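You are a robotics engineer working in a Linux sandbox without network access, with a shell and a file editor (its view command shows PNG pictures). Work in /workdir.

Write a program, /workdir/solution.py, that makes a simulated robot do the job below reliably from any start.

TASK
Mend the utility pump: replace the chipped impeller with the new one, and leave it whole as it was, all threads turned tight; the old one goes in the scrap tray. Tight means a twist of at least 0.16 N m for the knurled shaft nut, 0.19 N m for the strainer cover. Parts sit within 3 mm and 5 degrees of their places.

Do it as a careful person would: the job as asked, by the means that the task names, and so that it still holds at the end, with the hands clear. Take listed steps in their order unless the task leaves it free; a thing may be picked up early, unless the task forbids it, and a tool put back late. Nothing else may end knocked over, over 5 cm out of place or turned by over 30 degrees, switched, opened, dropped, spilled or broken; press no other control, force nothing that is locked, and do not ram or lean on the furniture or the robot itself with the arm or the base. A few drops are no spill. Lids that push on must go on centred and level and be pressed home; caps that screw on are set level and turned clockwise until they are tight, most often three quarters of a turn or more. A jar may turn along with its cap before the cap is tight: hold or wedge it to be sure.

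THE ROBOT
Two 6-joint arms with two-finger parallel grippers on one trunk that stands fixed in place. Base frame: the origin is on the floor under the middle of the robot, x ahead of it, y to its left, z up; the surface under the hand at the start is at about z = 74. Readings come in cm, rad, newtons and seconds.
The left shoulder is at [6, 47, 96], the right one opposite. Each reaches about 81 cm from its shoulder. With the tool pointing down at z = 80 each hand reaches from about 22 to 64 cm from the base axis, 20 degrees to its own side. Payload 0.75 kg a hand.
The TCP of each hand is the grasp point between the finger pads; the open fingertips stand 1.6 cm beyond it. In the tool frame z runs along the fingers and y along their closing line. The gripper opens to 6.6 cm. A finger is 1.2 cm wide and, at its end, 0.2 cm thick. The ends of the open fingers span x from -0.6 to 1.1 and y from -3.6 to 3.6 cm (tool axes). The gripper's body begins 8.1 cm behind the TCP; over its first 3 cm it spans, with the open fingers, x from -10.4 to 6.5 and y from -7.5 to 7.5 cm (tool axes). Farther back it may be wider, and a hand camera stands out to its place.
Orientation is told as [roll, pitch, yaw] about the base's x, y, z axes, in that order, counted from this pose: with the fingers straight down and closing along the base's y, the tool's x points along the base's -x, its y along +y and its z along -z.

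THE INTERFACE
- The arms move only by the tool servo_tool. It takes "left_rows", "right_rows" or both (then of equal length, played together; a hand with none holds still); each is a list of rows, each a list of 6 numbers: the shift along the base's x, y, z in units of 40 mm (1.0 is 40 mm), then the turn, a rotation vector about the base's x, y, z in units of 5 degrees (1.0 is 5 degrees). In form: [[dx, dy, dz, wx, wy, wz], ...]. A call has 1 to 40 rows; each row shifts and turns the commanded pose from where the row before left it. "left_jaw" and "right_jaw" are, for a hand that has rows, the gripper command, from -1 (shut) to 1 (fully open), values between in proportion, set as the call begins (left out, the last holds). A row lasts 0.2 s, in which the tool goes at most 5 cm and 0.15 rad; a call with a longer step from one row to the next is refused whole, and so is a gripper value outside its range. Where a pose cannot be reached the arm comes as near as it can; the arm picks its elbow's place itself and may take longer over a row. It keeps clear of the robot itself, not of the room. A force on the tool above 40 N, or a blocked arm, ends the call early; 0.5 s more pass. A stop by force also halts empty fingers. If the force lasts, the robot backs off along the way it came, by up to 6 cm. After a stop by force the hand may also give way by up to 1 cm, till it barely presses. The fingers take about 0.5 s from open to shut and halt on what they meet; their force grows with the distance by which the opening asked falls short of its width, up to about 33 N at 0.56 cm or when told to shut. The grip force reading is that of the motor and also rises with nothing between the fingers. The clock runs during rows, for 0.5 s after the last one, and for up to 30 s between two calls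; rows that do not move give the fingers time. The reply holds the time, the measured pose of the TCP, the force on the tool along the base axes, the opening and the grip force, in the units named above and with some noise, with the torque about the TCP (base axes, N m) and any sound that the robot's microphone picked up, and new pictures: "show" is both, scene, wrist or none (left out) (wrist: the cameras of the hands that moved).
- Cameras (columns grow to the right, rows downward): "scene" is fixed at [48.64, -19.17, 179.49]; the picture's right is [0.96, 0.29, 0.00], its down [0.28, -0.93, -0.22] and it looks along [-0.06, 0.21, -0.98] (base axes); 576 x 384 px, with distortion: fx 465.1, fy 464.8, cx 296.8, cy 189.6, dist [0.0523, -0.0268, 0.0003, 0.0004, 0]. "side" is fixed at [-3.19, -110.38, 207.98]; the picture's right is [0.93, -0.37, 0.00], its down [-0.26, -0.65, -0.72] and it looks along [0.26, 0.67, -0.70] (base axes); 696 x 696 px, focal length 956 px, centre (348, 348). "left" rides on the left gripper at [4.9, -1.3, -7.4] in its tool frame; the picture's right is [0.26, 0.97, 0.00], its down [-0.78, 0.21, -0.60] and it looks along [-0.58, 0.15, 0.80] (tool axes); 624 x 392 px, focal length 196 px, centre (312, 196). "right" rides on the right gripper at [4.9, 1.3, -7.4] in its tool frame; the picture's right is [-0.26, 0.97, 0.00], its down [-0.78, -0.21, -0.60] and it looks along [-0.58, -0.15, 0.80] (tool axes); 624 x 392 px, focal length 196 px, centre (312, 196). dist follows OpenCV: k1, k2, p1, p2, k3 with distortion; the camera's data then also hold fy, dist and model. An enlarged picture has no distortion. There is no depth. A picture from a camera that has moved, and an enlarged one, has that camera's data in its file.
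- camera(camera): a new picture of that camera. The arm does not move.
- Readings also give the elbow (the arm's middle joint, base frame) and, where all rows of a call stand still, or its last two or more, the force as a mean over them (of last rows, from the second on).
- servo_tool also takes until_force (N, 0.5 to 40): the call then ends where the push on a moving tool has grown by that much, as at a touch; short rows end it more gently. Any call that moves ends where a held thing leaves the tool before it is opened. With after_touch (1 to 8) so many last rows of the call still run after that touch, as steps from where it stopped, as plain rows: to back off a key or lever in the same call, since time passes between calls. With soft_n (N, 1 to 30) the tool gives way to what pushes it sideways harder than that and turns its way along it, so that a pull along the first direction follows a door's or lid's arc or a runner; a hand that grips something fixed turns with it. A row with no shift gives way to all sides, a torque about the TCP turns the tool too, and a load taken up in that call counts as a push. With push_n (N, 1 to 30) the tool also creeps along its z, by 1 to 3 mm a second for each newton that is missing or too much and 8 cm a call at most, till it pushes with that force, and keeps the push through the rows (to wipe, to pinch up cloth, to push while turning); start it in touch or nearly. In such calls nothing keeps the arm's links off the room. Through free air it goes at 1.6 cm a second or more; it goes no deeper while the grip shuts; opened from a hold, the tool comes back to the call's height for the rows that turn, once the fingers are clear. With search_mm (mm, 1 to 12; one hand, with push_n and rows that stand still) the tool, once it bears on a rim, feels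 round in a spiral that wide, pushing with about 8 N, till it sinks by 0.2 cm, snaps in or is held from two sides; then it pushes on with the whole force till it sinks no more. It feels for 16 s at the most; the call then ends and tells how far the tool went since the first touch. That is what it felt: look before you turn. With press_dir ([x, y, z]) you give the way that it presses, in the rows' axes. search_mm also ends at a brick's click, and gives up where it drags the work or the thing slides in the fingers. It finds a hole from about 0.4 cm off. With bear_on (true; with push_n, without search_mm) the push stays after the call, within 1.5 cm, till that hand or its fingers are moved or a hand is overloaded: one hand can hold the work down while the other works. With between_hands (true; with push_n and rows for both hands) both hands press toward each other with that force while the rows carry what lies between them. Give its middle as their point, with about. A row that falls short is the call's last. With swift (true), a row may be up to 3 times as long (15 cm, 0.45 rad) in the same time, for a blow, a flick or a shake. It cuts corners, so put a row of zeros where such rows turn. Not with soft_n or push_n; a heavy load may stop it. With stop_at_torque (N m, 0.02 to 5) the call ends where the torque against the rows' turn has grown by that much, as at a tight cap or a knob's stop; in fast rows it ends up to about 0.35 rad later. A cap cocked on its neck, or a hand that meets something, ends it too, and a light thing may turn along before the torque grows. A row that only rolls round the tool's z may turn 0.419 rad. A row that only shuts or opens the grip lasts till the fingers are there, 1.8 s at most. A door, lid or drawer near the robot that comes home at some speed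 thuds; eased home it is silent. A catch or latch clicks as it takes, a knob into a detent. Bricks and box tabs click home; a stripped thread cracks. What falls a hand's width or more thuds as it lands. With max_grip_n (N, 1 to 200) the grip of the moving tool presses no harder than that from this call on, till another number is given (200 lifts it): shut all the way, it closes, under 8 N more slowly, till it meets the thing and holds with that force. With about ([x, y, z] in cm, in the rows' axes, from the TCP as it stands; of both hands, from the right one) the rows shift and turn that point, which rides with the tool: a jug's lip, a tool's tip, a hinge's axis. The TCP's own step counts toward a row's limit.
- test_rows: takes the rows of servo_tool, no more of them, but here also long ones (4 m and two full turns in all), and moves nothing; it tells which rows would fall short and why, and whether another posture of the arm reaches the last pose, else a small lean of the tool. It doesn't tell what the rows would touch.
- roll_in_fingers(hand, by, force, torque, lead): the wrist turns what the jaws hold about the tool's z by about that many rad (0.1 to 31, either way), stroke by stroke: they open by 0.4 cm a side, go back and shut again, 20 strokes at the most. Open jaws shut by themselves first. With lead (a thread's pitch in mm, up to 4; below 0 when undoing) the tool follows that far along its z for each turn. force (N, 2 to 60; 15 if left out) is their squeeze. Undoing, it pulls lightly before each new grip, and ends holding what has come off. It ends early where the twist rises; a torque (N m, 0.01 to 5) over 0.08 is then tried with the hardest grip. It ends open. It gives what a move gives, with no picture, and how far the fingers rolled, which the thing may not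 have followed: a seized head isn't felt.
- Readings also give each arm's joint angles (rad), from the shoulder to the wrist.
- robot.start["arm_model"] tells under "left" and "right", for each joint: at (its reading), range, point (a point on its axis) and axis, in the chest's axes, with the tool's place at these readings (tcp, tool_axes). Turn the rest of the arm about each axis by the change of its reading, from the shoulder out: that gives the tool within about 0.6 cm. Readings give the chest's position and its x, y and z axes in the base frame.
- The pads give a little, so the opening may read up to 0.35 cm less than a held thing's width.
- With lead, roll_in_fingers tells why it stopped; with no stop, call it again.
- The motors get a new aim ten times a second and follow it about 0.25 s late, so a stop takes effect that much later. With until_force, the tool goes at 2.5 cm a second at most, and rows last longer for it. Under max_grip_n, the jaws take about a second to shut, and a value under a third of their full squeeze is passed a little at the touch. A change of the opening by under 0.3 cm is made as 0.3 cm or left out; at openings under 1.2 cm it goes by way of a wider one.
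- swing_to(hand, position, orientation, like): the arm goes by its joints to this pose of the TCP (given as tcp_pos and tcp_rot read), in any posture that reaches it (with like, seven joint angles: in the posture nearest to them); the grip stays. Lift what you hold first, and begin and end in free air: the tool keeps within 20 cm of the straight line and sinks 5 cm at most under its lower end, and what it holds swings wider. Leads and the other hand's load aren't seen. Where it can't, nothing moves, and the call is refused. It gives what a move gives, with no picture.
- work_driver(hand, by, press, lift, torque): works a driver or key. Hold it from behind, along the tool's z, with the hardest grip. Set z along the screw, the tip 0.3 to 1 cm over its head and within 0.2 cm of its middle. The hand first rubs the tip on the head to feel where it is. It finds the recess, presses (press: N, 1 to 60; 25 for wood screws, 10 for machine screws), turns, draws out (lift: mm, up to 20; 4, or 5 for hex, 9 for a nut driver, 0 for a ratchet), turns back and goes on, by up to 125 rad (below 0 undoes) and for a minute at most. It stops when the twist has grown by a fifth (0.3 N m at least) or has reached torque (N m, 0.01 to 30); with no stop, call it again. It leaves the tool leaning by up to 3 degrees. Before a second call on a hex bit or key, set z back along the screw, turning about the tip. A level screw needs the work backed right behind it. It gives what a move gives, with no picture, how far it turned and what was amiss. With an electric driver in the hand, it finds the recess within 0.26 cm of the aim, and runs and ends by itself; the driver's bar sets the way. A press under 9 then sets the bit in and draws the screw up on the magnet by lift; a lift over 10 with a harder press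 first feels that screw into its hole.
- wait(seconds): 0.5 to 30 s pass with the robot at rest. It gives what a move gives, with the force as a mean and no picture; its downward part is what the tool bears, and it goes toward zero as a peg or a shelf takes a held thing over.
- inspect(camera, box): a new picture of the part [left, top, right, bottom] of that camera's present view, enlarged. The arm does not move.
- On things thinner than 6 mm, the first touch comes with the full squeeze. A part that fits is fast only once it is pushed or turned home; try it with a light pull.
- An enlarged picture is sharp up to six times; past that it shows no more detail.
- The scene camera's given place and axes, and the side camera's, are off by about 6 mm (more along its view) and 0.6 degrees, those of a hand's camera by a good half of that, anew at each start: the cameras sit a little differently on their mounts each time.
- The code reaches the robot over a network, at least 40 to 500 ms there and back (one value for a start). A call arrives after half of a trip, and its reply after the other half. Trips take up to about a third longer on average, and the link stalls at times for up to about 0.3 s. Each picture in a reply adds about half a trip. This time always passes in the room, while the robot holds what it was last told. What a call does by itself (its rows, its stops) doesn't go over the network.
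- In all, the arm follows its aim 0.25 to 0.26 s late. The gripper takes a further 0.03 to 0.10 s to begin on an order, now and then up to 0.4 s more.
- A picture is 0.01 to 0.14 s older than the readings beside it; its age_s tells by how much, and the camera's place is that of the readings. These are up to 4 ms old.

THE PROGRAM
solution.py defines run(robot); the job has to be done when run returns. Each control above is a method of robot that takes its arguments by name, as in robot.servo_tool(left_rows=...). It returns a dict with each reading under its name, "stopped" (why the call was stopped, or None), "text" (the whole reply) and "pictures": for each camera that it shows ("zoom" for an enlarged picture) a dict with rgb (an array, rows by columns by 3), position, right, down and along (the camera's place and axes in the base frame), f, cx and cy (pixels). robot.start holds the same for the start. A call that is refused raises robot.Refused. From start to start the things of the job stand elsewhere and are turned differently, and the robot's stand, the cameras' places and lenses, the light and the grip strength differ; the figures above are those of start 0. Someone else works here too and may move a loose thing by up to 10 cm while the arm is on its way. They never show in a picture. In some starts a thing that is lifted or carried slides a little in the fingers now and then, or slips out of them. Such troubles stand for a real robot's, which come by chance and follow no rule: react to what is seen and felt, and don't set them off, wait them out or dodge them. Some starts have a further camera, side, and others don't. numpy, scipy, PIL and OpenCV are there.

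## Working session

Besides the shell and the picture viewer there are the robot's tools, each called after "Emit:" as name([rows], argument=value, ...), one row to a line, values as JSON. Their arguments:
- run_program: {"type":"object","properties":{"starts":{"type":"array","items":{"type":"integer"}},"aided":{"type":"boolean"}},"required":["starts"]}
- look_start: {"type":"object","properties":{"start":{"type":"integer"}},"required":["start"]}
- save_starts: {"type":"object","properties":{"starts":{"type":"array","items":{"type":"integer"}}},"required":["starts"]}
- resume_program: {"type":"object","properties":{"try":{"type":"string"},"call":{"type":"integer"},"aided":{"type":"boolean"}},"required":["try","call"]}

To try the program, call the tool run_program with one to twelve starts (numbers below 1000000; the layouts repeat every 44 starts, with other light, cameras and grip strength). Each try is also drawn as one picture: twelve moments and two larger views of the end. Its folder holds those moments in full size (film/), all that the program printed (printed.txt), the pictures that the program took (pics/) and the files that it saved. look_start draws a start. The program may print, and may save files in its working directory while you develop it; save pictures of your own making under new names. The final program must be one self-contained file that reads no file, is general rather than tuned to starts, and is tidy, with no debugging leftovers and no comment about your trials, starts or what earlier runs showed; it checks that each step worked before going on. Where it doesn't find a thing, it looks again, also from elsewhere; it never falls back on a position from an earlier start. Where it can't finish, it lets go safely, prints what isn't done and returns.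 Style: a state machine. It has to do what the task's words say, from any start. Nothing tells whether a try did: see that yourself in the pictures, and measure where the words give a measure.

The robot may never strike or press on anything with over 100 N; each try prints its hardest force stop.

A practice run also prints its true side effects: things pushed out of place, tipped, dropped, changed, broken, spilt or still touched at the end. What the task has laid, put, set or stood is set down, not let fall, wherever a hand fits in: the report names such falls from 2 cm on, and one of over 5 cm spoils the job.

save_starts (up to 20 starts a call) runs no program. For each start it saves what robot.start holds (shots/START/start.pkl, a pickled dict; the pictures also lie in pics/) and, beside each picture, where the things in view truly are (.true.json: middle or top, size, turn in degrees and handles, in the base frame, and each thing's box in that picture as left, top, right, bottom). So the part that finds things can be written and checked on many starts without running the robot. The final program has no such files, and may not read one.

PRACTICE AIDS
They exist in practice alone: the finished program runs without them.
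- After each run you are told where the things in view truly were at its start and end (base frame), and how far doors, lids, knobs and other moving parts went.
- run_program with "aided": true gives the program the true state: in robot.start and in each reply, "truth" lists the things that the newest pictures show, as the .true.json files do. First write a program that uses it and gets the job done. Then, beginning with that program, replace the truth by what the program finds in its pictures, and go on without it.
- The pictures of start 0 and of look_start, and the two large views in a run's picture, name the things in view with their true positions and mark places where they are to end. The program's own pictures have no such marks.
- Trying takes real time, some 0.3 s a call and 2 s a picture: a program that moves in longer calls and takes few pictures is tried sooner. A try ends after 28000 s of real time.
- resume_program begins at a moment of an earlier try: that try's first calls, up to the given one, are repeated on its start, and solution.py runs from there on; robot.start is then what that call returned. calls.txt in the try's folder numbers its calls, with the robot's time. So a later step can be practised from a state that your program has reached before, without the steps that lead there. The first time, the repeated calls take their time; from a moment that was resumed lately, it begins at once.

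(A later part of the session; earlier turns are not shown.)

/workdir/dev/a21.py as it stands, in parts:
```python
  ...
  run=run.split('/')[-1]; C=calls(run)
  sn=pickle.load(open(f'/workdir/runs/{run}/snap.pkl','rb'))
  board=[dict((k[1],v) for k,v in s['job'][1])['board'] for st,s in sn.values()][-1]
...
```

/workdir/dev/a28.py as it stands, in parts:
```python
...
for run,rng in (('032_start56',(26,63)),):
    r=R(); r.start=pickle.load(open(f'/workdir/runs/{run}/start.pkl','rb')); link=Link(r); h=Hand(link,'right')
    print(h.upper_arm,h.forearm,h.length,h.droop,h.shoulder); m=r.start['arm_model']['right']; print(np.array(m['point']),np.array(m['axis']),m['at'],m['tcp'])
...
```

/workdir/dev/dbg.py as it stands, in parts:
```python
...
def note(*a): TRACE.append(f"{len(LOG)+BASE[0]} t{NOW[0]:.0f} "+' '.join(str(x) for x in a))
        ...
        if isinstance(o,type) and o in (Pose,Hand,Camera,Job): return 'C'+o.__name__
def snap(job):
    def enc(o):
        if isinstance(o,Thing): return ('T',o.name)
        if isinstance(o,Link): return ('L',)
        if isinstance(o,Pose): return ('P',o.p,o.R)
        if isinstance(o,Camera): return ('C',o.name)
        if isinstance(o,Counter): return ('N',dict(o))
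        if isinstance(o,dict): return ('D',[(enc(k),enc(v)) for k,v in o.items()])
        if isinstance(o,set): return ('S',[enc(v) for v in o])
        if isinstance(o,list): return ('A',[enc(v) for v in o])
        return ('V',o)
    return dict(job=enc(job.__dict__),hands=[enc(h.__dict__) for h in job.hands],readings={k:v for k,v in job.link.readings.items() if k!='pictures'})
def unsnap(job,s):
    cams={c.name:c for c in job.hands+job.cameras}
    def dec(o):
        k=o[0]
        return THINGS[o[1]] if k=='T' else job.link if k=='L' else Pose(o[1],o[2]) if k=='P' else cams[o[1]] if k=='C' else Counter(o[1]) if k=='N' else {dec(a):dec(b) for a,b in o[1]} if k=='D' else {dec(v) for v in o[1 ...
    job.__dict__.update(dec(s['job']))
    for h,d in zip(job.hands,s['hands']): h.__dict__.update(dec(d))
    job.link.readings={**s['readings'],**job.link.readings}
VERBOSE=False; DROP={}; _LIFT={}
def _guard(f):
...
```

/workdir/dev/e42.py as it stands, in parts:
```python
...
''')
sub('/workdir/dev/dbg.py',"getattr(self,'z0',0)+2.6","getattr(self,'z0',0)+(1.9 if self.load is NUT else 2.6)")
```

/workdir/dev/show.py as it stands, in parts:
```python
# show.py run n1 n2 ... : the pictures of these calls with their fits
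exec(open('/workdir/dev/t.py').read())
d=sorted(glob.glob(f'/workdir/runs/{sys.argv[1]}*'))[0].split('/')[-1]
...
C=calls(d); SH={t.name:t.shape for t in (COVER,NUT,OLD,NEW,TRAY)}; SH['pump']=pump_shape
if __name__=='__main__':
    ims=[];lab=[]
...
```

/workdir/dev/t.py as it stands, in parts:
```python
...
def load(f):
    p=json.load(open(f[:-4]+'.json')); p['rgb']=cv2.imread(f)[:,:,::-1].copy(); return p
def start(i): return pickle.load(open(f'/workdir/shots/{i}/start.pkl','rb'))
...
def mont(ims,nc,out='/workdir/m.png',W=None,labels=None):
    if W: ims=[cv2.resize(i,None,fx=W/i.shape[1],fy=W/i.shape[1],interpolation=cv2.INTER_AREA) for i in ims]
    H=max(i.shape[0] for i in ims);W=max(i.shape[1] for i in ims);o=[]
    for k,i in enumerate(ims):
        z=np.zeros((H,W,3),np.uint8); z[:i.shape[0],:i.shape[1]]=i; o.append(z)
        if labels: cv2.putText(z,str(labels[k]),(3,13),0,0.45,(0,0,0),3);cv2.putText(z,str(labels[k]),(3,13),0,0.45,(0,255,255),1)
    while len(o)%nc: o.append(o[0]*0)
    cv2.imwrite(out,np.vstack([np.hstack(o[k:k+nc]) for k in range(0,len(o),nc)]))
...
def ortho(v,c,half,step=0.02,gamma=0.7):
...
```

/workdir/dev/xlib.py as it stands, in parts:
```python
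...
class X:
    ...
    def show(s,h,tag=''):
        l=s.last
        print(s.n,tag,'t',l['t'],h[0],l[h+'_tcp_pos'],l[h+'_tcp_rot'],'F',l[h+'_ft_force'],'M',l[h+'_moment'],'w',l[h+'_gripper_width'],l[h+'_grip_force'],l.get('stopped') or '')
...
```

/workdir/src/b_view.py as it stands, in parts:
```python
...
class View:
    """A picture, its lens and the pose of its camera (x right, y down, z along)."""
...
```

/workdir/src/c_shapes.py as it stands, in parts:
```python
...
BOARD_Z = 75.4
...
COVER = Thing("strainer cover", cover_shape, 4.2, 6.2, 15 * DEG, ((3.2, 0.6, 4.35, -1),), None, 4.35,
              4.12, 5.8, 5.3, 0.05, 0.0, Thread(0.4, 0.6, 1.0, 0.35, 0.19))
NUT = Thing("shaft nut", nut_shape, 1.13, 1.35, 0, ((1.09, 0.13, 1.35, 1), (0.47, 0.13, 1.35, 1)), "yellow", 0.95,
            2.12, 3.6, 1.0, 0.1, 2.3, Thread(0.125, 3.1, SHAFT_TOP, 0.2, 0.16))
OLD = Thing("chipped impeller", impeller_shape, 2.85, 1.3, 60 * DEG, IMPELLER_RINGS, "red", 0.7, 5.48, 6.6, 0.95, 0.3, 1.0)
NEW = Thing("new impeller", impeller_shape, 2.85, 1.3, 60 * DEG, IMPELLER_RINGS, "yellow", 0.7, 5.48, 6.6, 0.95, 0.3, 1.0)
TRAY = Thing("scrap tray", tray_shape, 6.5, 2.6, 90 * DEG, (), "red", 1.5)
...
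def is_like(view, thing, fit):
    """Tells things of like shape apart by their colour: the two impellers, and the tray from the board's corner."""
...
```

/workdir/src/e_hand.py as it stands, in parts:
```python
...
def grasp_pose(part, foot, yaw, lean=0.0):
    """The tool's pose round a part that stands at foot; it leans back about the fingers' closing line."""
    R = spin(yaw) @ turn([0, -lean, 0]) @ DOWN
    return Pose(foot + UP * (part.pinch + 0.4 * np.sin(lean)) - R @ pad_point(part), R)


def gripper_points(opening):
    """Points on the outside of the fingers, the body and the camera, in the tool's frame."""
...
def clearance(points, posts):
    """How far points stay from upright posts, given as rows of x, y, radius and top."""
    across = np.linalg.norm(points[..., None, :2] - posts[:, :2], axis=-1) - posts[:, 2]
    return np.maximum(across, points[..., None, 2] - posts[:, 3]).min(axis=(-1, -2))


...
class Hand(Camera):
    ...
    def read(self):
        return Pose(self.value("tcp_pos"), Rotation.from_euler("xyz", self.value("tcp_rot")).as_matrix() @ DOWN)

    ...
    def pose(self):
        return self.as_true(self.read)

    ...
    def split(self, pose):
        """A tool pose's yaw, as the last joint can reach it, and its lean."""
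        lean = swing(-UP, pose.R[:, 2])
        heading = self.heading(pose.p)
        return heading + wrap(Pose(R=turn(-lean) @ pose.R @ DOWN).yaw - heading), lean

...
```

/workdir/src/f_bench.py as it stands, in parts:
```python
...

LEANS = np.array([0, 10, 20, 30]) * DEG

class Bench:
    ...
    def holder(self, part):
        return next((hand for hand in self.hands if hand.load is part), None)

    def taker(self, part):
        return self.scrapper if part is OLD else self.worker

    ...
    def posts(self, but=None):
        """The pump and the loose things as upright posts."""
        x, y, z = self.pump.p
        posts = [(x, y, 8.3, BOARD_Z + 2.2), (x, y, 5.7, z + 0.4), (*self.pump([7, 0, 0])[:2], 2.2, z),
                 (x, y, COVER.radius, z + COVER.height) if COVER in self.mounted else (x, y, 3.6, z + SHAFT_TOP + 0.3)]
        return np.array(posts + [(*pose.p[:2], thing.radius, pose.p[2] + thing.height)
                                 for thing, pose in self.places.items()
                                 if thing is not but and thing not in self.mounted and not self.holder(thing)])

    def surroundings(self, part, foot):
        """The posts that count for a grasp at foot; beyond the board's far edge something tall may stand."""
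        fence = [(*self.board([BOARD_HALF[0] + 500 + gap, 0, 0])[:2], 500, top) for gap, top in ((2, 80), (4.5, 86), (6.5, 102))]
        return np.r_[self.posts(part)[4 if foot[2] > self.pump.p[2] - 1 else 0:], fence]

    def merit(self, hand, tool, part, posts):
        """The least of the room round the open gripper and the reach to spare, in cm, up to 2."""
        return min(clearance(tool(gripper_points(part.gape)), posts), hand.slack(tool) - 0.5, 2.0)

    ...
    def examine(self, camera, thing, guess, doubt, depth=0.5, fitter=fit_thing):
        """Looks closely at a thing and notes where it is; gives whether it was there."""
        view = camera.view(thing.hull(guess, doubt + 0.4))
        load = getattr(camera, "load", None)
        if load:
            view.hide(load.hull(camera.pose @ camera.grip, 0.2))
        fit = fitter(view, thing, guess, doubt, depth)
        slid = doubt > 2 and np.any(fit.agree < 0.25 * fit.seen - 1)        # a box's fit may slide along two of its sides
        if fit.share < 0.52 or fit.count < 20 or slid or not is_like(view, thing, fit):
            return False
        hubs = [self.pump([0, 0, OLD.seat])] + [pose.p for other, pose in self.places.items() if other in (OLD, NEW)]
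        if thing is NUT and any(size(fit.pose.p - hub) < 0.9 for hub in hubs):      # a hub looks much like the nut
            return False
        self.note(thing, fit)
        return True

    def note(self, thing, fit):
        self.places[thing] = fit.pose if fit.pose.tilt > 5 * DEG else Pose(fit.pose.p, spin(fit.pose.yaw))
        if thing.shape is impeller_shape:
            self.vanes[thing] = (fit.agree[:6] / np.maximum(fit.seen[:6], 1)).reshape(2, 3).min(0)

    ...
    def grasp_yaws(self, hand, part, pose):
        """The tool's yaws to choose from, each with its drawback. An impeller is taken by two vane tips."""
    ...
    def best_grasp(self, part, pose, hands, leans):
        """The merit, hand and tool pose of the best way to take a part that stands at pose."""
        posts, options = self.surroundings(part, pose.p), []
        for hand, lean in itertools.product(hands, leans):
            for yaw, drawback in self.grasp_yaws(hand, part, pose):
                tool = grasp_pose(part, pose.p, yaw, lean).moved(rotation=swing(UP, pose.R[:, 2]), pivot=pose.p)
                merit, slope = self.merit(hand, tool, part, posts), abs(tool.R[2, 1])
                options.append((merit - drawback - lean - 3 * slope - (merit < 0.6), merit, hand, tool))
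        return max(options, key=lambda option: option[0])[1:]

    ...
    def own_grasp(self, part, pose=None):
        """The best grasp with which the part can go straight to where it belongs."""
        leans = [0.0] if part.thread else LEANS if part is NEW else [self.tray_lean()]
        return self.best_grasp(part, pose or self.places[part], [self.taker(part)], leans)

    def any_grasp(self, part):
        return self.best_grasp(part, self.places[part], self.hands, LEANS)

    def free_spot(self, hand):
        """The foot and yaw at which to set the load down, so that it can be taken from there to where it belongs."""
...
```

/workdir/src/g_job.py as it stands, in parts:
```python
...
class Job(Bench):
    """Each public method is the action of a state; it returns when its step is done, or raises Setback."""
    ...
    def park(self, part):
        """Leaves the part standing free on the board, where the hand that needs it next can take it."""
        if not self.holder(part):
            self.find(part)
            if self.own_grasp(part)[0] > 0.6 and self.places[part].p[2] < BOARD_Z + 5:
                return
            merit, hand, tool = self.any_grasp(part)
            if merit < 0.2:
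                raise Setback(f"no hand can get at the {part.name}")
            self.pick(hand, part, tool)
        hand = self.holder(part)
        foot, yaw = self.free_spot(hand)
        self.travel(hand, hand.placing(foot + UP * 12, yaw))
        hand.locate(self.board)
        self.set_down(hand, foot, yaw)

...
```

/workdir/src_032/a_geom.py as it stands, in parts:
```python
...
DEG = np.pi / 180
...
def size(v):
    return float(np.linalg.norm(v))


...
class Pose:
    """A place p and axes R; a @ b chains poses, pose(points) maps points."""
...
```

```bash
cd /workdir && sed -n 139,158p runs/038_start12/trace.txt | cut -c1-220; echo; sed -n 127,146p runs/038_start47/trace.txt | cut -c1-220; for s in 45 55 6; do echo == $s; awk '/TEST DROP shaft/{f=1} f' runs/038_start$s/trace.txt | cut -c1-190 | head -32; done
```

```text
172 t295 TEST DROP shaft nut
174 t299 SETBACK the shaft nut has left the fingers
174 t299 STATE park nut real 365
175 t300    go [1]  r [37.22  0.19 95.3 ] y213 [ 2.  -0.4] F[13. 17.  2.] Mz0.12 w6.56 
176 t305    go [1]  r [ 38.36   1.88 102.76] y57 [14.5 -8.6] F[12. 16.  4.] Mz0.12 w6.56 
177 t305     fit_board [28 44 11  0] d[ 0.11 -0.4  -0.09] [-0.6 -0.2 -0.1] err[0.5 0.4 0.2]
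179 t305     fit_thing shaft nut [37.07  0.42 90.33] y-0 t0.2 [37 24 20 18] sh0.85 | [38.4, -0.1, 90.9] [90.3, 91.5] y-42.0 t0
180 t310    go [1]  r [ 30.09 -46.63 105.79] y0 [0.9 0.3] F[7. 2. 2.] Mz-0.11 w6.56 
181 t311    go [1]  r [ 30.04 -46.68 104.85] y0 [0.9 0.4] F[8. 1. 4.] Mz-0.13 w6.56 
182 t315    go [1]  l [37.04  0.57 96.46] y-56 [-8.2 -4. ] F[-10.  15.  -3.] Mz0.1 w3.56 
183 t316    level [1]  l [37.33  0.38 96.47] y-56 [-8.5 -5.2] F[ 4. -6.  3.] Mz-0.01 w3.56 
184 t316     fit_thing shaft nut [36.96  0.41 90.19] y-0 t0.2 [40 20 18 19] sh0.84 | [38.4, -0.1, 90.9] [90.3, 91.5] y-42.0 t0
184 t316    level [0]  l [37.33  0.38 96.47] y-56 [-8.5 -5.2] F[ 4. -6.  3.] Mz-0.01 w3.56 
186 t320    settle [2] True l [36.88  0.41 94.05] y-57 [-7.7 -4.7] F[ 11. -16.   2.] Mz-0.08 w3.56 
187 t320     fit_thing shaft nut [37.01  0.4  90.16] y0 t0.1 [41 20 19 19] sh0.85 | [38.4, -0.1, 90.9] [90.3, 91.5] y-42.0 t0
187 t320    level [0]  l [36.88  0.41 94.05] y-57 [-7.7 -4.7] F[ 11. -16.   2.] Mz-0.08 w3.56 
193 t327    settle [6] True l [36.88  0.32 92.19] y-57 [-8.3 -5.1] F[ 6. -9.  2.] Mz0.12 w3.56 
194 t328    grab [1] True l [36.92  0.38 92.19] y-57 [-8.3 -5.1] F[ 5. -9.  2.] Mz0.1 w2.19 | [38.4, -0.1, 90.9] [90.3, 91.5] y-42.0 t0
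197 t331     fit_thing shaft nut [37.08  0.51 94.51] y0 t1.0 [40 18 20 19] sh0.90 | [38.5, 0.1, 95.3] [94.7, 96.0] y-44.0 t1
197 t331 SETBACK there is no room to set the shaft nut down

157 t306 TEST DROP shaft nut
158 t308   SOUND heard: thud
159 t310 SETBACK the shaft nut has left the fingers
159 t310 STATE park nut real 352
160 t315    go [1]  l [ 39.5    8.65 103.97] y-49 [-0.2  1.1] F[-13.  14.  -8.] Mz0.11 w6.61 
161 t315     fit_board [47  5 22 19] d[ 0.17 -0.18 -0.03] [-0.6 -0.3  0.3] err[0.3 0.4 0.1]
163 t315     fit_thing shaft nut [38.57  9.84 88.47] y0 t0.7 [45 16  5 11] sh0.66 | [32.0, 15.4, 76.0] [75.4, 76.6] y-61.0 t0
164 t315     fit_thing shaft nut [38.67 12.05 88.63] y-0 t0.2 [21  9 10  4] sh0.38 | [32.0, 15.4, 76.0] [75.4, 76.6] y-61.0 t0
165 t315     fit_thing shaft nut [36.49  9.05 87.45] y0 t1.3 [22  9 10 11] sh0.45 | [32.0, 15.4, 76.0] [75.4, 76.6] y-61.0 t0
166 t315     fit_thing shaft nut [33.4  13.66 85.99] y0 t0.3 [17 11  9  6] sh0.40 | [32.0, 15.4, 76.0] [75.4, 76.6] y-61.0 t0
167 t315     fit_thing shaft nut [38.36  8.3  87.79] y1 t0.5 [14  9 14  7] sh0.38 | [32.0, 15.4, 76.0] [75.4, 76.6] y-61.0 t0
168 t315     fit_thing shaft nut [38.68 11.45 88.52] y-0 t0.5 [18  8  6  9] sh0.35 | [32.0, 15.4, 76.0] [75.4, 76.6] y-61.0 t0
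170 t315     fit_thing shaft nut [32.15 15.16 75.52] y-0 t0.5 [30 21 21 13] sh0.81 | [32.0, 15.4, 76.0] [75.4, 76.6] y-61.0 t0
170 t315 SETBACK no hand can get at the shaft nut
170 t315 STATE park nut real 364
171 t323    go [1]  l [28.86 19.95 96.34] y-51 [-23.3 -18. ] F[ 6. -7.  1.] Mz0.06 w6.61 
172 t325    go [1]  l [28.87 19.91 89.9 ] y-51 [-24.  -18.5] F[ 0. -1.  6.] Mz0.02 w6.61 
173 t325     fit_board [25  4 23 13] d[ 0.   -0.06  0.21] [ 0.3 -0.4 -0.5] err[0.2 0.8 0.2]
175 t325     fit_thing shaft nut [32.18 15.23 75.45] y0 t0.6 [48 24 20 19] sh0.96 | [32.0, 15.4, 76.0] [75.4, 76.6] y-61.0 t0
175 t325 SETBACK no hand can get at the shaft nut
== 45
167 t293 TEST DROP shaft nut
168 t295   SOUND heard: thud
169 t297    go [3]  l [43.43 10.92 96.  ] y113 [ 2.1 -0.1] F[ 6. -5.  2.] Mz0.0 w0.0 | [41.1, 25.6, 76.5] [75.1, 77.9] y23.0 t90
169 t297 SETBACK the shaft nut has left the fingers
169 t297 STATE park nut real 349
170 t302    go [1]  l [ 44.75   9.44 103.4 ] y-44 [-4.4 -3.9] F[-15.  14.  -8.] Mz0.13 w6.58 
171 t302     fit_board [41  0 13 27] d[-0.03 -0.    0.16] [-0.4 -0.   0.7] err[0.5 0.6 0.2]
173 t302     fit_thing shaft nut [43.53 10.25 88.26] y0 t1.3 [42 12  4 17] sh0.65 | [41.1, 25.6, 76.5] [75.1, 77.9] y23.0 t90
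174 t302     fit_thing shaft nut [41.48  9.47 87.48] y0 t0.8 [14 10 11 15] sh0.43 | [41.1, 25.6, 76.5] [75.1, 77.9] y23.0 t90
175 t302     fit_thing shaft nut [41.72 12.01 90.26] y-0 t0.2 [20  6  7 10] sh0.37 | [41.1, 25.6, 76.5] [75.1, 77.9] y23.0 t90
176 t302     fit_thing shaft nut [43.33  7.97 87.45] y0 t1.5 [21 10  8  9] sh0.41 | [41.1, 25.6, 76.5] [75.1, 77.9] y23.0 t90
177 t302     fit_thing shaft nut [43.51 11.98 88.3 ] y-0 t0.8 [15 11  7  5] sh0.33 | [41.1, 25.6, 76.5] [75.1, 77.9] y23.0 t90
178 t302     fit_thing shaft nut [41.65 14.37 90.56] y0 t0.3 [7 4 8 8] sh0.23 | [41.1, 25.6, 76.5] [75.1, 77.9] y23.0 t90
180 t302     fit_thing shaft nut [36.01 -1.89 76.87] y-1 t0.5 [42  2 10  2] sh0.48 | [41.1, 25.6, 76.5] [75.1, 77.9] y23.0 t90
181 t302     fit_thing shaft nut [50.04  4.4  75.1 ] y3 t0.2 [19  1 23  7] sh0.43 | [41.1, 25.6, 76.5] [75.1, 77.9] y23.0 t90
182 t302     fit_thing shaft nut [46.17  8.67 72.47] y-0 t0.5 [19  6  8  8] sh0.35 | [41.1, 25.6, 76.5] [75.1, 77.9] y23.0 t90
183 t302     fit_thing shaft nut [41.62 16.62 73.08] y-0 t0.3 [11  7  8  3] sh0.27 | [41.1, 25.6, 76.5] [75.1, 77.9] y23.0 t90
184 t302     fit_thing shaft nut [36.97  8.33 72.34] y0 t0.2 [15  9 11 10] sh0.39 | [41.1, 25.6, 76.5] [75.1, 77.9] y23.0 t90
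185 t302     fit_thing shaft nut [37.58 -0.84 77.72] y-0 t0.7 [18  5  5  6] sh0.29 | [41.1, 25.6, 76.5] [75.1, 77.9] y23.0 t90
187 t302     fit_tilted shaft nut [43.61 10.08 88.07] y2 t10.5 [39 13  5 20] sh0.66 | [41.1, 25.6, 76.5] [75.1, 77.9] y23.0 t90
188 t302     fit_tilted shaft nut [40.53  9.03 87.35] y-3 t31.0 [30 11  9  9] sh0.51 | [41.1, 25.6, 76.5] [75.1, 77.9] y23.0 t90
189 t302     fit_tilted shaft nut [42.04 12.   90.26] y-2 t17.6 [18  9  9  9] sh0.39 | [41.1, 25.6, 76.5] [75.1, 77.9] y23.0 t90
190 t302     fit_tilted shaft nut [43.35  8.4  87.  ] y0 t13.0 [22 13  9 10] sh0.47 | [41.1, 25.6, 76.5] [75.1, 77.9] y23.0 t90
191 t302     fit_tilted shaft nut [43.63 11.94 88.58] y5 t32.7 [18  8  8 11] sh0.39 | [41.1, 25.6, 76.5] [75.1, 77.9] y23.0 t90
192 t302     fit_tilted shaft nut [40.94 14.12 91.59] y1 t34.1 [18  7  7  2] sh0.33 | [41.1, 25.6, 76.5] [75.1, 77.9] y23.0 t90
194 t302     fit_tilted shaft nut [45.39  9.9  72.79] y2 t34.9 [23 15 12 11] sh0.53 | [41.1, 25.6, 76.5] [75.1, 77.9] y23.0 t90
194 t302 SETBACK no hand can get at the shaft nut
194 t302 STATE park nut real 382
195 t320    go [1]  l [48.19  5.54 95.79] y-71 [ -5.4 -10.3] F[-6.  7. -1.] Mz0.12 w6.58 
196 t320     fit_board [25  0 15 10] d[ 0.08  0.01 -0.07] [-0.2 -0.  -0.3] err[0.4 0.8 0.2]
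198 t320     fit_thing shaft nut [36.29 -1.8  77.1 ] y-4 t0.6 [46  3  7  7] sh0.54 | [41.1, 25.6, 76.5] [75.1, 77.9] y23.0 t90
199 t323    go [1]  l [36.39 -1.92 95.23] y-58 [-5.6 -2.9] F[-10.  16.  -4.] Mz-0.12 w3.58 
== 55
140 t262 TEST DROP shaft nut
141 t264   SOUND heard: thud
142 t265    go [3]  l [49.41 13.98 96.14] y120 [ 2.4 -0.2] F[-0.  1.  1.] Mz0.05 w0.0 | [30.5, 12.9, 75.1] [73.7, 76.5] y137.0 t90
142 t265 SETBACK the shaft nut has left the fingers
142 t265 STATE park nut real 328
143 t270    go [1]  l [ 50.88  12.95 103.38] y-37 [-4.5 -4.5] F[-15.  10.  -7.] Mz0.12 w6.55 
144 t270     fit_board [36  9  9 34] d[ 0.14  0.22 -0.07] [ 0.1 -0.2  0.3] err[0.3 0.5 0.1]
146 t270     fit_thing shaft nut [49.67 13.6  88.45] y0 t1.4 [45 11  3 14] sh0.63 | [30.5, 12.9, 75.1] [73.7, 76.5] y137.0 t90
147 t270     fit_thing shaft nut [47.53 15.22 92.71] y-0 t0.4 [15 10  4  8] sh0.32 | [30.5, 12.9, 75.1] [73.7, 76.5] y137.0 t90
148 t270     fit_thing shaft nut [49.98 17.04 90.7 ] y-0 t0.2 [16  4  9  4] sh0.28 | [30.5, 12.9, 75.1] [73.7, 76.5] y137.0 t90
149 t270     fit_thing shaft nut [46.86 18.45 84.38] y-1 t0.6 [4 5 5 7] sh0.20 | [30.5, 12.9, 75.1] [73.7, 76.5] y137.0 t90
150 t270     fit_thing shaft nut [49.72 15.17 87.9 ] y0 t0.3 [15  8  4  5] sh0.28 | [30.5, 12.9, 75.1] [73.7, 76.5] y137.0 t90
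151 t270     fit_thing shaft nut [49.98 12.62 86.17] y-0 t0.4 [19 10  8  3] sh0.34 | [30.5, 12.9, 75.1] [73.7, 76.5] y137.0 t90
153 t270     fit_thing shaft nut [52.55 12.46 72.97] y-0 t0.1 [26  9 12  0] sh0.41 | [30.5, 12.9, 75.1] [73.7, 76.5] y137.0 t90
154 t270     fit_thing shaft nut [42.12  1.55 77.04] y3 t0.2 [48  3  6  1] sh0.50 | [30.5, 12.9, 75.1] [73.7, 76.5] y137.0 t90
155 t270     fit_thing shaft nut [57.16 17.97 73.16] y0 t0.1 [ 7  0 24  0] sh0.27 | [30.5, 12.9, 75.1] [73.7, 76.5] y137.0 t90
156 t270     fit_thing shaft nut [47.09 20.08 72.84] y0 t0.2 [4 3 8 1] sh0.15 | [30.5, 12.9, 75.1] [73.7, 76.5] y137.0 t90
157 t270     fit_thing shaft nut [42.7  11.07 75.51] y0 t0.9 [8 4 4 5] sh0.24 | [30.5, 12.9, 75.1] [73.7, 76.5] y137.0 t90
158 t270     fit_thing shaft nut [52.36 10.8  77.39] y0 t0.4 [ 7  3 11  4] sh0.22 | [30.5, 12.9, 75.1] [73.7, 76.5] y137.0 t90
160 t270     fit_tilted shaft nut [49.89 13.57 88.29] y-0 t12.5 [44 12  8 18] sh0.71 | [30.5, 12.9, 75.1] [73.7, 76.5] y137.0 t90
161 t270     fit_tilted shaft nut [48.04 14.95 88.41] y-1 t28.6 [10  8 13 13] sh0.38 | [30.5, 12.9, 75.1] [73.7, 76.5] y137.0 t90
162 t270     fit_tilted shaft nut [46.49 12.78 89.  ] y8 t37.6 [20 10  9 10] sh0.42 | [30.5, 12.9, 75.1] [73.7, 76.5] y137.0 t90
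163 t270     fit_tilted shaft nut [48.49 15.17 86.97] y6 t34.6 [19  7 12  3] sh0.35 | [30.5, 12.9, 75.1] [73.7, 76.5] y137.0 t90
164 t270     fit_tilted shaft nut [46.71 17.73 87.21] y-3 t15.9 [ 7  5  5 11] sh0.27 | [30.5, 12.9, 75.1] [73.7, 76.5] y137.0 t90
165 t270     fit_tilted shaft nut [50.41 12.17 86.25] y2 t36.6 [18 10 11  9] sh0.41 | [30.5, 12.9, 75.1] [73.7, 76.5] y137.0 t90
167 t270     fit_tilted shaft nut [52.81 12.36 72.39] y5 t15.5 [20 12  5 15] sh0.45 | [30.5, 12.9, 75.1] [73.7, 76.5] y137.0 t90
168 t270     fit_tilted shaft nut [41.9   0.95 75.94] y-0 t4.2 [32  2  7 13] sh0.47 | [30.5, 12.9, 75.1] [73.7, 76.5] y137.0 t90
169 t270     fit_tilted shaft nut [56.84 17.6  72.92] y-2 t19.3 [ 7 10 14  8] sh0.34 | [30.5, 12.9, 75.1] [73.7, 76.5] y137.0 t90
170 t270     fit_tilted shaft nut [47.34 20.31 73.29] y-2 t15.4 [ 3  6 12  3] sh0.22 | [30.5, 12.9, 75.1] [73.7, 76.5] y137.0 t90
171 t270     fit_tilted shaft nut [52.25 10.19 78.72] y-1 t35.7 [10  4 10 11] sh0.30 | [30.5, 12.9, 75.1] [73.7, 76.5] y137.0 t90
172 t270     fit_tilted shaft nut [42.88 10.72 72.58] y0 t3.6 [ 9  5 10  5] sh0.28 | [30.5, 12.9, 75.1] [73.7, 76.5] y137.0 t90
173 t297    go [1]  l [ 49.97  15.07 103.26] y53 [ 0.5 -0.6] F[ 6. -6.  4.] Mz-0.13 w6.55 
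== 6
153 t263 TEST DROP shaft nut
155 t266   SOUND heard: thud
155 t266 SETBACK the shaft nut has left the fingers
155 t266 STATE park nut real 314
156 t271    go [1]  l [ 44.2    8.67 104.07] y-45 [-4.4 -2.7] F[-14.  12.  -7.] Mz0.11 w6.59 
157 t271     fit_board [45  1 15 22] d[ 0.1   0.12 -0.14] [-0.  -0.1  0.9] err[0.3 0.5 0.1]
159 t271     fit_thing shaft nut [43.49  9.35 88.46] y0 t1.4 [44 13  1 14] sh0.62 | [-36.5, 41.4, 0.6] [0.0, 1.2] y40.0 t0
160 t271     fit_thing shaft nut [41.47  8.5  86.74] y-0 t0.9 [22 14  8 16] sh0.52 | [-36.5, 41.4, 0.6] [0.0, 1.2] y40.0 t0
161 t271     fit_thing shaft nut [41.46 11.04 92.6 ] y-0 t0.8 [19 10  5  9] sh0.37 | [-36.5, 41.4, 0.6] [0.0, 1.2] y40.0 t0
162 t271     fit_thing shaft nut [43.45 11.08 88.73] y-0 t0.3 [18  8  7  7] sh0.34 | [-36.5, 41.4, 0.6] [0.0, 1.2] y40.0 t0
163 t271     fit_thing shaft nut [43.07  7.69 90.36] y0 t0.7 [20  4  4  8] sh0.31 | [-36.5, 41.4, 0.6] [0.0, 1.2] y40.0 t0
164 t271     fit_thing shaft nut [41.39 13.18 92.52] y0 t0.4 [14  5  6  9] sh0.29 | [-36.5, 41.4, 0.6] [0.0, 1.2] y40.0 t0
166 t271     fit_thing shaft nut [45.36  8.32 78.35] y-0 t0.3 [13 15  9  8] sh0.39 | [-36.5, 41.4, 0.6] [0.0, 1.2] y40.0 t0
167 t271     fit_thing shaft nut [35.74 -2.49 72.39] y1 t1.2 [16  3  2 12] sh0.28 | [-36.5, 41.4, 0.6] [0.0, 1.2] y40.0 t0
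168 t271     fit_thing shaft nut [40.05  3.17 73.29] y-0 t0.4 [ 3  0 24  1] sh0.24 | [-36.5, 41.4, 0.6] [0.0, 1.2] y40.0 t0
169 t271     fit_thing shaft nut [40.82 14.79 75.81] y0 t0.7 [8 5 5 5] sh0.20 | [-36.5, 41.4, 0.6] [0.0, 1.2] y40.0 t0
170 t271     fit_thing shaft nut [47.31  4.98 72.25] y-0 t0.4 [ 8  8 10  8] sh0.29 | [-36.5, 41.4, 0.6] [0.0, 1.2] y40.0 t0
171 t271     fit_thing shaft nut [36.87  9.36 71.92] y0 t0.5 [6 9 8 3] sh0.25 | [-36.5, 41.4, 0.6] [0.0, 1.2] y40.0 t0
173 t271     fit_tilted shaft nut [43.58  9.2  88.39] y1 t10.3 [42 15  2 19] sh0.67 | [-36.5, 41.4, 0.6] [0.0, 1.2] y40.0 t0
174 t271     fit_tilted shaft nut [42.55 11.51 87.41] y6 t30.5 [18  9 11  8] sh0.40 | [-36.5, 41.4, 0.6] [0.0, 1.2] y40.0 t0
175 t271     fit_tilted shaft nut [40.53  8.55 90.31] y-6 t30.9 [24  8 12 11] sh0.47 | [-36.5, 41.4, 0.6] [0.0, 1.2] y40.0 t0
176 t271     fit_tilted shaft nut [42.71  8.62 89.86] y0 t32.0 [16  9  6 12] sh0.37 | [-36.5, 41.4, 0.6] [0.0, 1.2] y40.0 t0
177 t271     fit_tilted shaft nut [43.75 10.53 86.22] y-0 t31.7 [16  9 13  8] sh0.40 | [-36.5, 41.4, 0.6] [0.0, 1.2] y40.0 t0
178 t271     fit_tilted shaft nut [41.43 13.72 90.07] y-3 t8.6 [11 13  6  7] sh0.32 | [-36.5, 41.4, 0.6] [0.0, 1.2] y40.0 t0
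180 t271     fit_tilted shaft nut [44.89  7.38 72.49] y-1 t37.6 [ 7 11 14 14] sh0.40 | [-36.5, 41.4, 0.6] [0.0, 1.2] y40.0 t0
181 t271     fit_tilted shaft nut [39.73  3.83 74.86] y1 t17.6 [ 6  4 17  4] sh0.27 | [-36.5, 41.4, 0.6] [0.0, 1.2] y40.0 t0
182 t271     fit_tilted shaft nut [35.81 -3.32 76.  ] y1 t4.4 [31  7  2 12] sh0.45 | [-36.5, 41.4, 0.6] [0.0, 1.2] y40.0 t0
183 t271     fit_tilted shaft nut [40.75 15.35 73.94] y-1 t22.1 [ 8 10  4  5] sh0.25 | [-36.5, 41.4, 0.6] [0.0, 1.2] y40.0 t0
184 t271     fit_tilted shaft nut [47.01  5.05 72.99] y-1 t2.6 [11 11  7  7] sh0.31 | [-36.5, 41.4, 0.6] [0.0, 1.2] y40.0 t0
185 t271     fit_tilted shaft nut [36.41  9.38 76.23] y6 t32.9 [9 7 9 0] sh0.28 | [-36.5, 41.4, 0.6] [0.0, 1.2] y40.0 t0
186 t297    go [1]  l [ 43.91  10.16 103.04] y45 [ 0.3 -0.6] F[ 5. -6. -0.] Mz-0.13 w6.59 
187 t297     fit_board [35 27 26  0] d[-0.11 -0.27  0.19] [-0.3  0.2 -0.3] err[0.3 0.4 0.1]
```

```bash
cd /workdir && cat dev/shares.py; cat > dev/a30.py <<'E'
import sys,glob,pickle,re,numpy as np
from collections import defaultdict
R=defaultdict(list)
for f in sorted(sum([glob.glob(f'/workdir/runs/{r}_*/trace.txt') for r in sys.argv[1:]],[])):
    d=f[:-9]; L={e['n']:e for e in pickle.load(open(d+'log.pkl','rb'))}; st=''
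    for l in open(f):
        if 'STATE' in l: st=' '.join(l.split()[3:-2])
        m=re.match(r'(\d+) t\d+\s+(fit_thing|fit_tilted) (.*?) \[(.*?)\] y(\S+) t(\S+) \[(.*?)\] sh(\S+) \| \[(.*?)\]',l)
        if not m: continue
        e=L.get(int(m[1]));
        if not e: continue
        p=np.array(m[4].split(),float); t=np.array(m[9].split(','),float); ok=np.hypot(*(p-t)[:2])<2.0 and abs(p[2]-t[2])<(4.5 if 'cover' in m[3] else 2.0)
        side=e.get('side'); kind='fixed' if side in('scene','side') else 'load' if e.get('load')==m[3] else 'pump' if st.split()[0] in('unscrew','tighten','pull','press') else 'free'
        R[m[3],kind,ok].append((float(m[8]),m[7],d.split('/')[-2],m[1],m[2]))
for k in sorted(R):
    v=sorted(R[k],reverse=not k[2]); s=np.array([x[0] for x in v])
    if k[1] in('fixed','free'): print(k,len(v),np.percentile(s,[0,5,50,95,100]).round(2),[(x[0],x[1],x[2][1:3]+x[2][9:],x[3]) for x in v[:5]])
E
python3 dev/a30.py 031 032 038
```

```text
import sys,re,glob,collections,numpy as np
for d in sorted(sum((glob.glob(f'runs/{p}*') for p in sys.argv[1:]),[])):
    S=collections.OrderedDict(); st=''
    for l in open(d+'/trace.txt'):
        if 'STATE' in l: st=l.split('STATE ')[1].split(' real')[0]
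        m=re.search(r'fit_(thing|pump) (\w*).* sh(\S+)',l)
        if m: S.setdefault(m[2][:4] or 'pump',[]).append(float(m[3]))
    print(d[5:],' | '.join(f"{k} {np.median(v):.2f} "+','.join('%d'%(100*x) for x in sorted(v)[:4]) for k,v in S.items()))
('chipped impeller', 'free', np.False_) 20 [0.06 0.64 0.74 0.82 0.82] [(0.82, '14 12 14 12 11  9 38 27 30', '323', '201'), (0.82, '14 10 14 14  3  0 53 29 30', '315', '267'), (0.82, ' 2 14 12 14 14  4 49 29 29', '325', '241'), (0.78, ' 2 14 10 13 14  2 45 29 30', '325', '193'), (0.77, ' 3 14  7 14 14  2 46 28 30', '325', '187')]
('chipped impeller', 'free', np.True_) 48 [0.69 0.7  0.75 0.8  0.81] [(0.69, ' 1 14  1 13 13  0 40 28 30', '324', '196'), (0.69, ' 2 14  1 12 14  3 39 25 30', '324', '205'), (0.7, '13  2 14 14  2  1 51 25 21', '3214', '203'), (0.7, '14  2 14 13  1  1 39 28 30', '3217', '194'), (0.71, '13  6 13 13  4  4 35 27 29', '3116', '225')]
('new impeller', 'fixed', np.False_) 19 [0.19 0.2  0.32 0.91 0.96] [(0.96, '14 14 14 14 14 14 53 29 30', '3214', '15'), (0.91, '12 11 14 14 14 14 51 26 30', '324', '15'), (0.75, '11  9  8  8  9 10 48 21 29', '3210', '15'), (0.69, ' 8  8  8  8  8  8 44 18 30', '325', '15'), (0.34, ' 7  7  4  2 14  5 18  7  6', '315', '16')]
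('new impeller', 'fixed', np.True_) 21 [0.72 0.72 0.88 0.96 0.96] [(0.72, ' 9  8  7 11  8  9 45 22 27', '3256', '15'), (0.72, ' 9  8  7 11  8  9 45 22 27', '3856', '15'), (0.73, '10  8  8  9  9 10 49 17 29', '3855', '15'), (0.75, '13 13 13 11 14  9 33 28 19', '3111', '25'), (0.79, ' 9  9 11 14  9  9 48 22 30', '3218', '15')]
('new impeller', 'free', np.False_) 9 [0.78 0.83 0.92 0.95 0.95] [(0.95, '14 14 14 14 14 14 50 30 30', '3210', '277'), (0.94, '14 14 14 14 14 14 48 29 30', '3210', '281'), (0.94, '14 14 14 14 14 14 47 30 30', '3210', '274'), (0.92, '14  9 14 14 14 14 51 28 30', '325', '249'), (0.92, '13 14 14 14 14 14 45 29 30', '325', '253')]
('new impeller', 'free', np.True_) 40 [0.81 0.84 0.92 0.95 0.96] [(0.81, '14 14 14 13 13 13 28 27 30', '3214', '298'), (0.83, '14 14 14 14 14  8 34 27 30', '3219', '254'), (0.84, '14 14 14  8 13 13 38 27 30', '3219', '258'), (0.86, '13 14 14 14 12 14 37 27 30', '3214', '264'), (0.86, '14 14 11 14 14  8 42 30 29', '3219', '251')]
('scrap tray', 'fixed', np.False_) 26 [0.04 0.06 0.47 0.8  0.82] [(0.82, '18 19 11 18', '3855', '19'), (0.8, '18 18 10 18', '325', '19'), (0.79, '18 18  9 18', '315', '30'), (0.79, '18 18  9 18', '315', '235'), (0.78, '18 18  8 18', '3111', '29')]
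('scrap tray', 'fixed', np.True_) 28 [0.55 0.61 0.74 0.93 0.93] [(0.55, '18 18  0  8', '3857', '19'), (0.57, '18  0 17  0', '3851', '18'), (0.68, '18 18  0 18', '329', '19'), (0.69, ' 1 18 18 18', '3215', '19'), (0.69, '18  0 19 18', '3845', '18')]
('scrap tray', 'free', np.False_) 30 [0.02 0.33 0.73 0.95 1.  ] [(1.0, ' 0 12  0 17', '3116', '252'), (0.97, ' 1 13  0 16', '3217', '221'), (0.93, ' 6  9  2 11', '3210', '248'), (0.93, ' 3 10  0 14', '3111', '237'), (0.91, '16 18 12 16', '3210', '265')]
('scrap tray', 'free', np.True_) 38 [0.5  0.66 0.84 0.96 0.97] [(0.5, '8 6 4 2', '329', '234'), (0.64, '5 9 1 6', '323', '233'), (0.66, '18 18  7 10', '318', '259'), (0.67, ' 1  1 11 18', '329', '231'), (0.7, ' 0 16 14  0', '324', '217')]
('shaft nut', 'fixed', np.False_) 511 [0.14 0.2  0.35 0.47 0.83] [(0.83, '48 21 11 16', '315', '423'), (0.82, '48 22 11 14', '315', '338'), (0.82, '48 21 10 16', '315', '355'), (0.82, '48 20 11 16', '315', '440'), (0.81, '48 21 10 15', '315', '389')]
('shaft nut', 'fixed', np.True_) 20 [0.29 0.3  0.34 0.42 0.42] [(0.29, ' 9  7  6 12', '3855', '221'), (0.3, '10 10  8  7', '3855', '233'), (0.31, ' 9  8  6 13', '3855', '213'), (0.31, '12  8  5 11', '3855', '353'), (0.32, ' 9 15  9  4', '3855', '240')]
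('shaft nut', 'free', np.False_) 914 [0.06 0.11 0.33 0.66 0.9 ] [(0.9, '46 23 20 15', '3210', '332'), (0.85, '46 12 24 17', '3857', '174'), (0.85, '45 24 12 18', '3210', '338'), (0.84, '46 15 23 13', '325', '331'), (0.81, '41 17 20 16', '3210', '328')]
('shaft nut', 'free', np.True_) 47 [0.66 0.71 0.84 0.95 0.96] [(0.66, '48 20  0  8', '324', '321'), (0.67, '48 17  1 12', '3219', '313'), (0.71, '35 22 16  9', '3111', '329'), (0.72, '32 24 14 14', '3111', '325'), (0.72, '48 24  4  8', '3218', '330')]
('strainer cover', 'fixed', np.False_) 73 [0.09 0.11 0.16 0.32 0.33] [(0.33, '57  0', '326', '81'), (0.32, '56  0', '326', '221'), (0.32, '56  0', '326', '174'), (0.32, '56  0', '326', '126'), (0.32, '55  0', '326', '268')]
('strainer cover', 'fixed', np.True_) 25 [0.98 0.98 0.99 1.   1.  ] [(0.98, '128  33', '3219', '13'), (0.98, '138  32', '318', '13'), (0.98, '139  33', '315', '13'), (0.98, '140  33', '3256', '13'), (0.98, '140  33', '3856', '13')]
('strainer cover', 'free', np.False_) 36 [0.09 0.09 0.15 0.95 0.96] [(0.96, '128  29', '3210', '464'), (0.95, '139  27', '3210', '461'), (0.95, '115  29', '3210', '468'), (0.95, '109  29', '325', '461'), (0.93, '138  24', '325', '453')]
('strainer cover', 'free', np.True_) 67 [0.17 0.5  0.92 0.96 0.98] [(0.17, '18 10', '326', '66'), (0.49, '58 10', '326', '215'), (0.49, '60  7', '326', '263'), (0.49, '64  4', '326', '121'), (0.51, '60  8', '326', '168')]
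```

```bash
cd /workdir && python3 dev/show.py 038_start47 173 161 && cat > dev/a31.py <<'E'
exec(open('/workdir/dev/t.py').read())
src=open('/workdir/dev/dbg.py').read()
THINGS={t.name:t for t in (COVER,NUT,OLD,NEW,TRAY)}
exec(src[src.index('def snap(job)'):src.index('VERBOSE=False')])
def restore(run,n):
    class Rb: start=pickle.load(open(f'/workdir/runs/{run}/start.pkl','rb'))
    job=Job(Rb); st,s=pickle.load(open(f'/workdir/runs/{run}/snap.pkl','rb'))[n]; job.link.readings={}; unsnap(job,s); return job
if __name__=='__main__':
    j=restore('038_start47',175); p=j.places[NUT]; print(p.p,j.pump.p); posts=j.surroundings(NUT,p.p); print(posts)
    h=j.worker
    for lean in (20,30,35,40):
        best=max(((j.merit(h,grasp_pose(NUT,p.p,y,lean*DEG),NUT,posts),y) for y,_ in j.grasp_yaws(h,NUT,p)))
        t=grasp_pose(NUT,p.p,best[1],lean*DEG); pts=t(gripper_points(NUT.gape))
        print(lean,best,[round(float(clearance(pts,posts[k:k+1])),2) for k in range(len(posts))],pts[:,2].min(),np.sort(pts[:,2])[-24:][:6])
E
python3 dev/a31.py
```

```text
[32.182 15.229 75.452] [38.736  9.85  87.207]
[[ 38.736   9.85    8.3    77.6  ]
 [ 38.736   9.85    5.7    87.607]
 [ 45.736   9.883   2.2    87.207]
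 [ 38.736   9.85    3.6    90.807]
 [ 34.821  29.922   4.2    81.6  ]
 [ 31.41   -2.515   2.85   76.962]
 [ 53.323 -29.726   6.5    76.945]
 [550.28   10.688 500.     80.   ]
 [552.78   10.692 500.     86.   ]
 [554.78   10.696 500.    102.   ]]
20 (np.float64(-1.4463652286993618), np.float64(-1.4054199096468012)) [-1.45, -0.04, 7.46, -0.86, 2.08, 10.99, 35.91, 10.92, 13.42, 15.42] 75.76840492151153 [81.166 81.166 81.268 81.268 81.595 81.595]
30 (np.float64(-0.5750365506496387), np.float64(-0.8818211340485025)) [-0.58, 1.13, 7.02, 0.37, 1.83, 11.8, 38.08, 13.01, 15.51, 17.51] 75.75731230187641 [80.203 80.203 80.271 80.271 81.187 81.187]
35 (np.float64(-0.602744682862034), np.float64(-0.8818211340485025)) [-0.6, 2.0, 8.06, 1.49, 1.27, 12.6, 39.22, 13.75, 16.25, 18.25] 75.7596845648508 [79.814 79.814 80.241 80.241 80.629 80.629]
40 (np.float64(-0.6256570454597901), np.float64(-0.8818211340485025)) [-0.63, 1.97, 9.16, 2.65, 0.67, 13.07, 40.38, 14.52, 17.02, 19.02] 75.7673252148854 [79.399 79.399 80.039 80.039 80.181 80.181]
```

View /workdir/m.png

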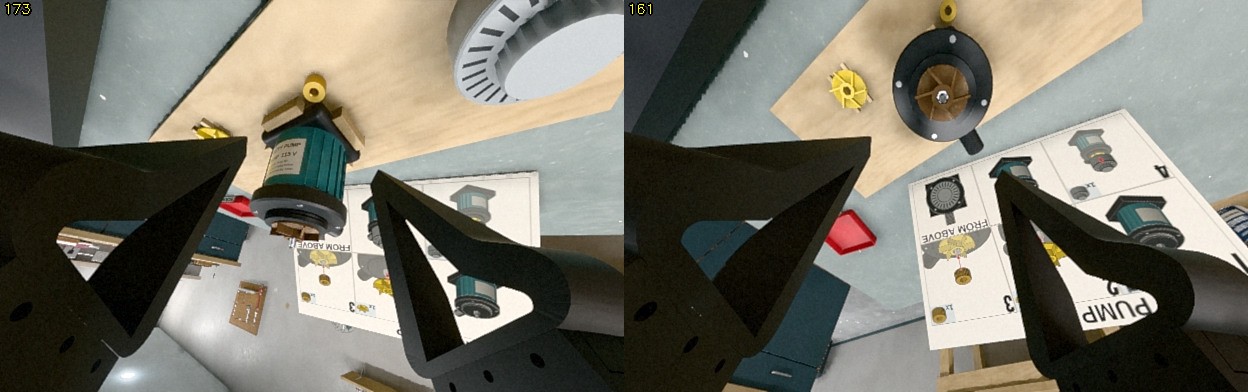

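```bash
cd /workdir && cat > dev/a32.py <<'E'
import sys; sys.argv=['x','038_start47']
exec(open('/workdir/dev/show.py').read().split("if __name__")[0])
e,f=C[173]; v=View(load(f),Pose(*e['vpose']))
ims=[ortho(v,np.array([38.736,9.85,z]),11,0.035) for z in (75.4,76.6)]
mont(ims,2,labels=['z75.4','z76.6'])
E
python3 dev/a32.py
```

```text
(no output)
```

View /workdir/m.png

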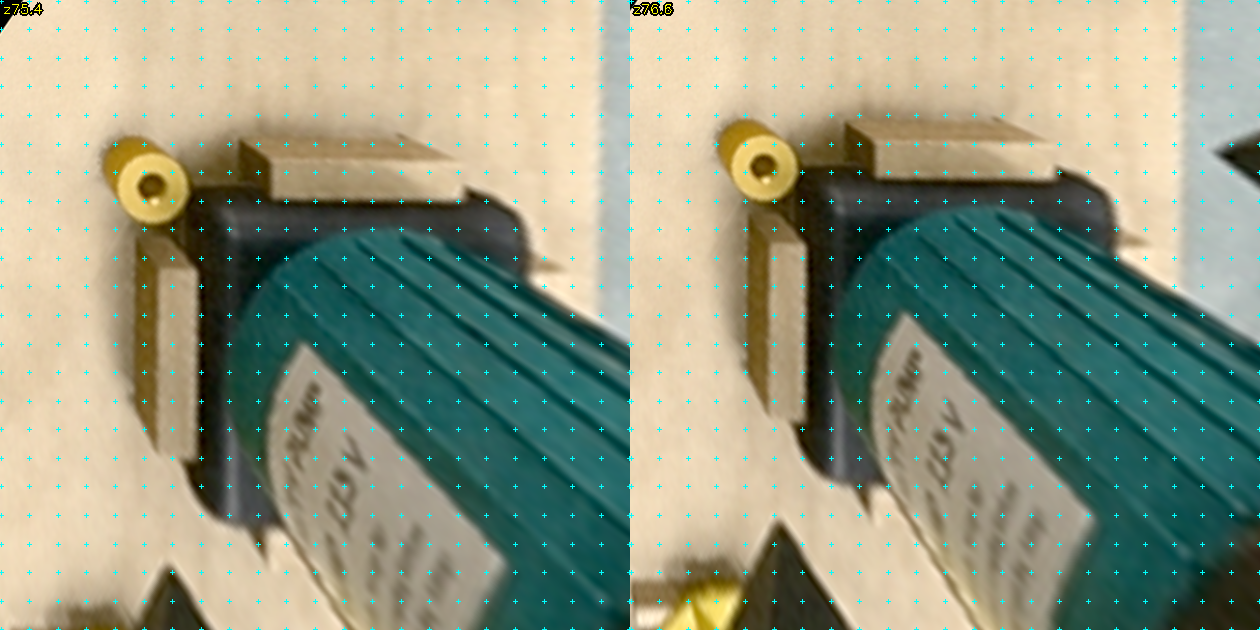

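```bash
cd /workdir && cat > /tmp/e.py <<'E'
import sys; sys.path.insert(0,'dev'); from ed import *
sub('b',"(x, y, 8.3, BOARD_Z + 2.2)","(x, y, 7.2, BOARD_Z + 2.2)")
sub('b',"LEANS = np.array([0, 10, 20, 30]) * DEG","LEANS = np.array([0, 10, 20, 30, 38]) * DEG")
sub('b',"""        if fit.share < 0.52 or fit.count < 20 or slid or not is_like(view, thing, fit):
            return False
        hubs = [self.pump([0, 0, OLD.seat])] + [pose.p for other, pose in self.places.items() if other in (OLD, NEW)]
        if thing is NUT and any(size(fit.pose.p - hub) < 0.9 for hub in hubs):      # a hub looks much like the nut
            return False
        self.note(thing, fit)
        return True
""","""        if fit.share < 0.52 or fit.count < 20 or slid or not is_like(view, thing, fit):
            return False
        if thing is NUT and (fit.share < 0.6 or self.is_hub(fit.pose.p)):
            return False
        self.note(thing, fit)
        return True

    def is_hub(self, place):
        \"\"\"Whether an impeller stands here; its hub looks much like the nut.\"\"\"
        hubs = [self.pump([0, 0, OLD.seat])] + [self.places[part].p for part in (OLD, NEW) if part in self.places]
        return any(size((place - hub)[:2]) < 1.3 and abs(place[2] - hub[2]) < 1.1 for hub in hubs)
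""")
sub('b',"""                options.append((merit - drawback - lean - 3 * slope - (merit < 0.6), merit, hand, tool))""",
"""                drawback += lean + 3 * slope + (merit < 0.6) + (hand is not self.taker(part))
                options.append((merit - drawback, merit, hand, tool))""")
sub('j',"            if merit < 0.2:\n","            if merit < -0.2:\n")
E
python3 /tmp/e.py && cat > dev/a33.py <<'E'
exec(open('/workdir/dev/a31.py').read().split("if __name__")[0])
j=restore('038_start47',175); m,h,t=j.any_grasp(NUT); print(m,h.name,h.split(t))
j=restore('038_start12',197); print(j.worker.name,j.scrapper.name,j.places[NUT].p,j.pump.p)
h=j.holder(NUT); print(h.name)
try: print(j.free_spot(h))
except Setback as e: print(e)
h.load=None
print(j.own_grasp(NUT)[0]); m,h,t=j.any_grasp(NUT); print(m,h.name,h.split(t))
E
python3 dev/a33.py
```

```text
0.36829190865406947 left (-0.8818211340485027, array([-0.404, -0.333,  0.   ]))
right right [37.011  0.395 90.158] [37.242  0.365 87.219]
left
there is no room to set the shaft nut down
0.6405902825704999
2.0 right (0.9910568258064805, array([ 0.146, -0.096,  0.   ]))
```

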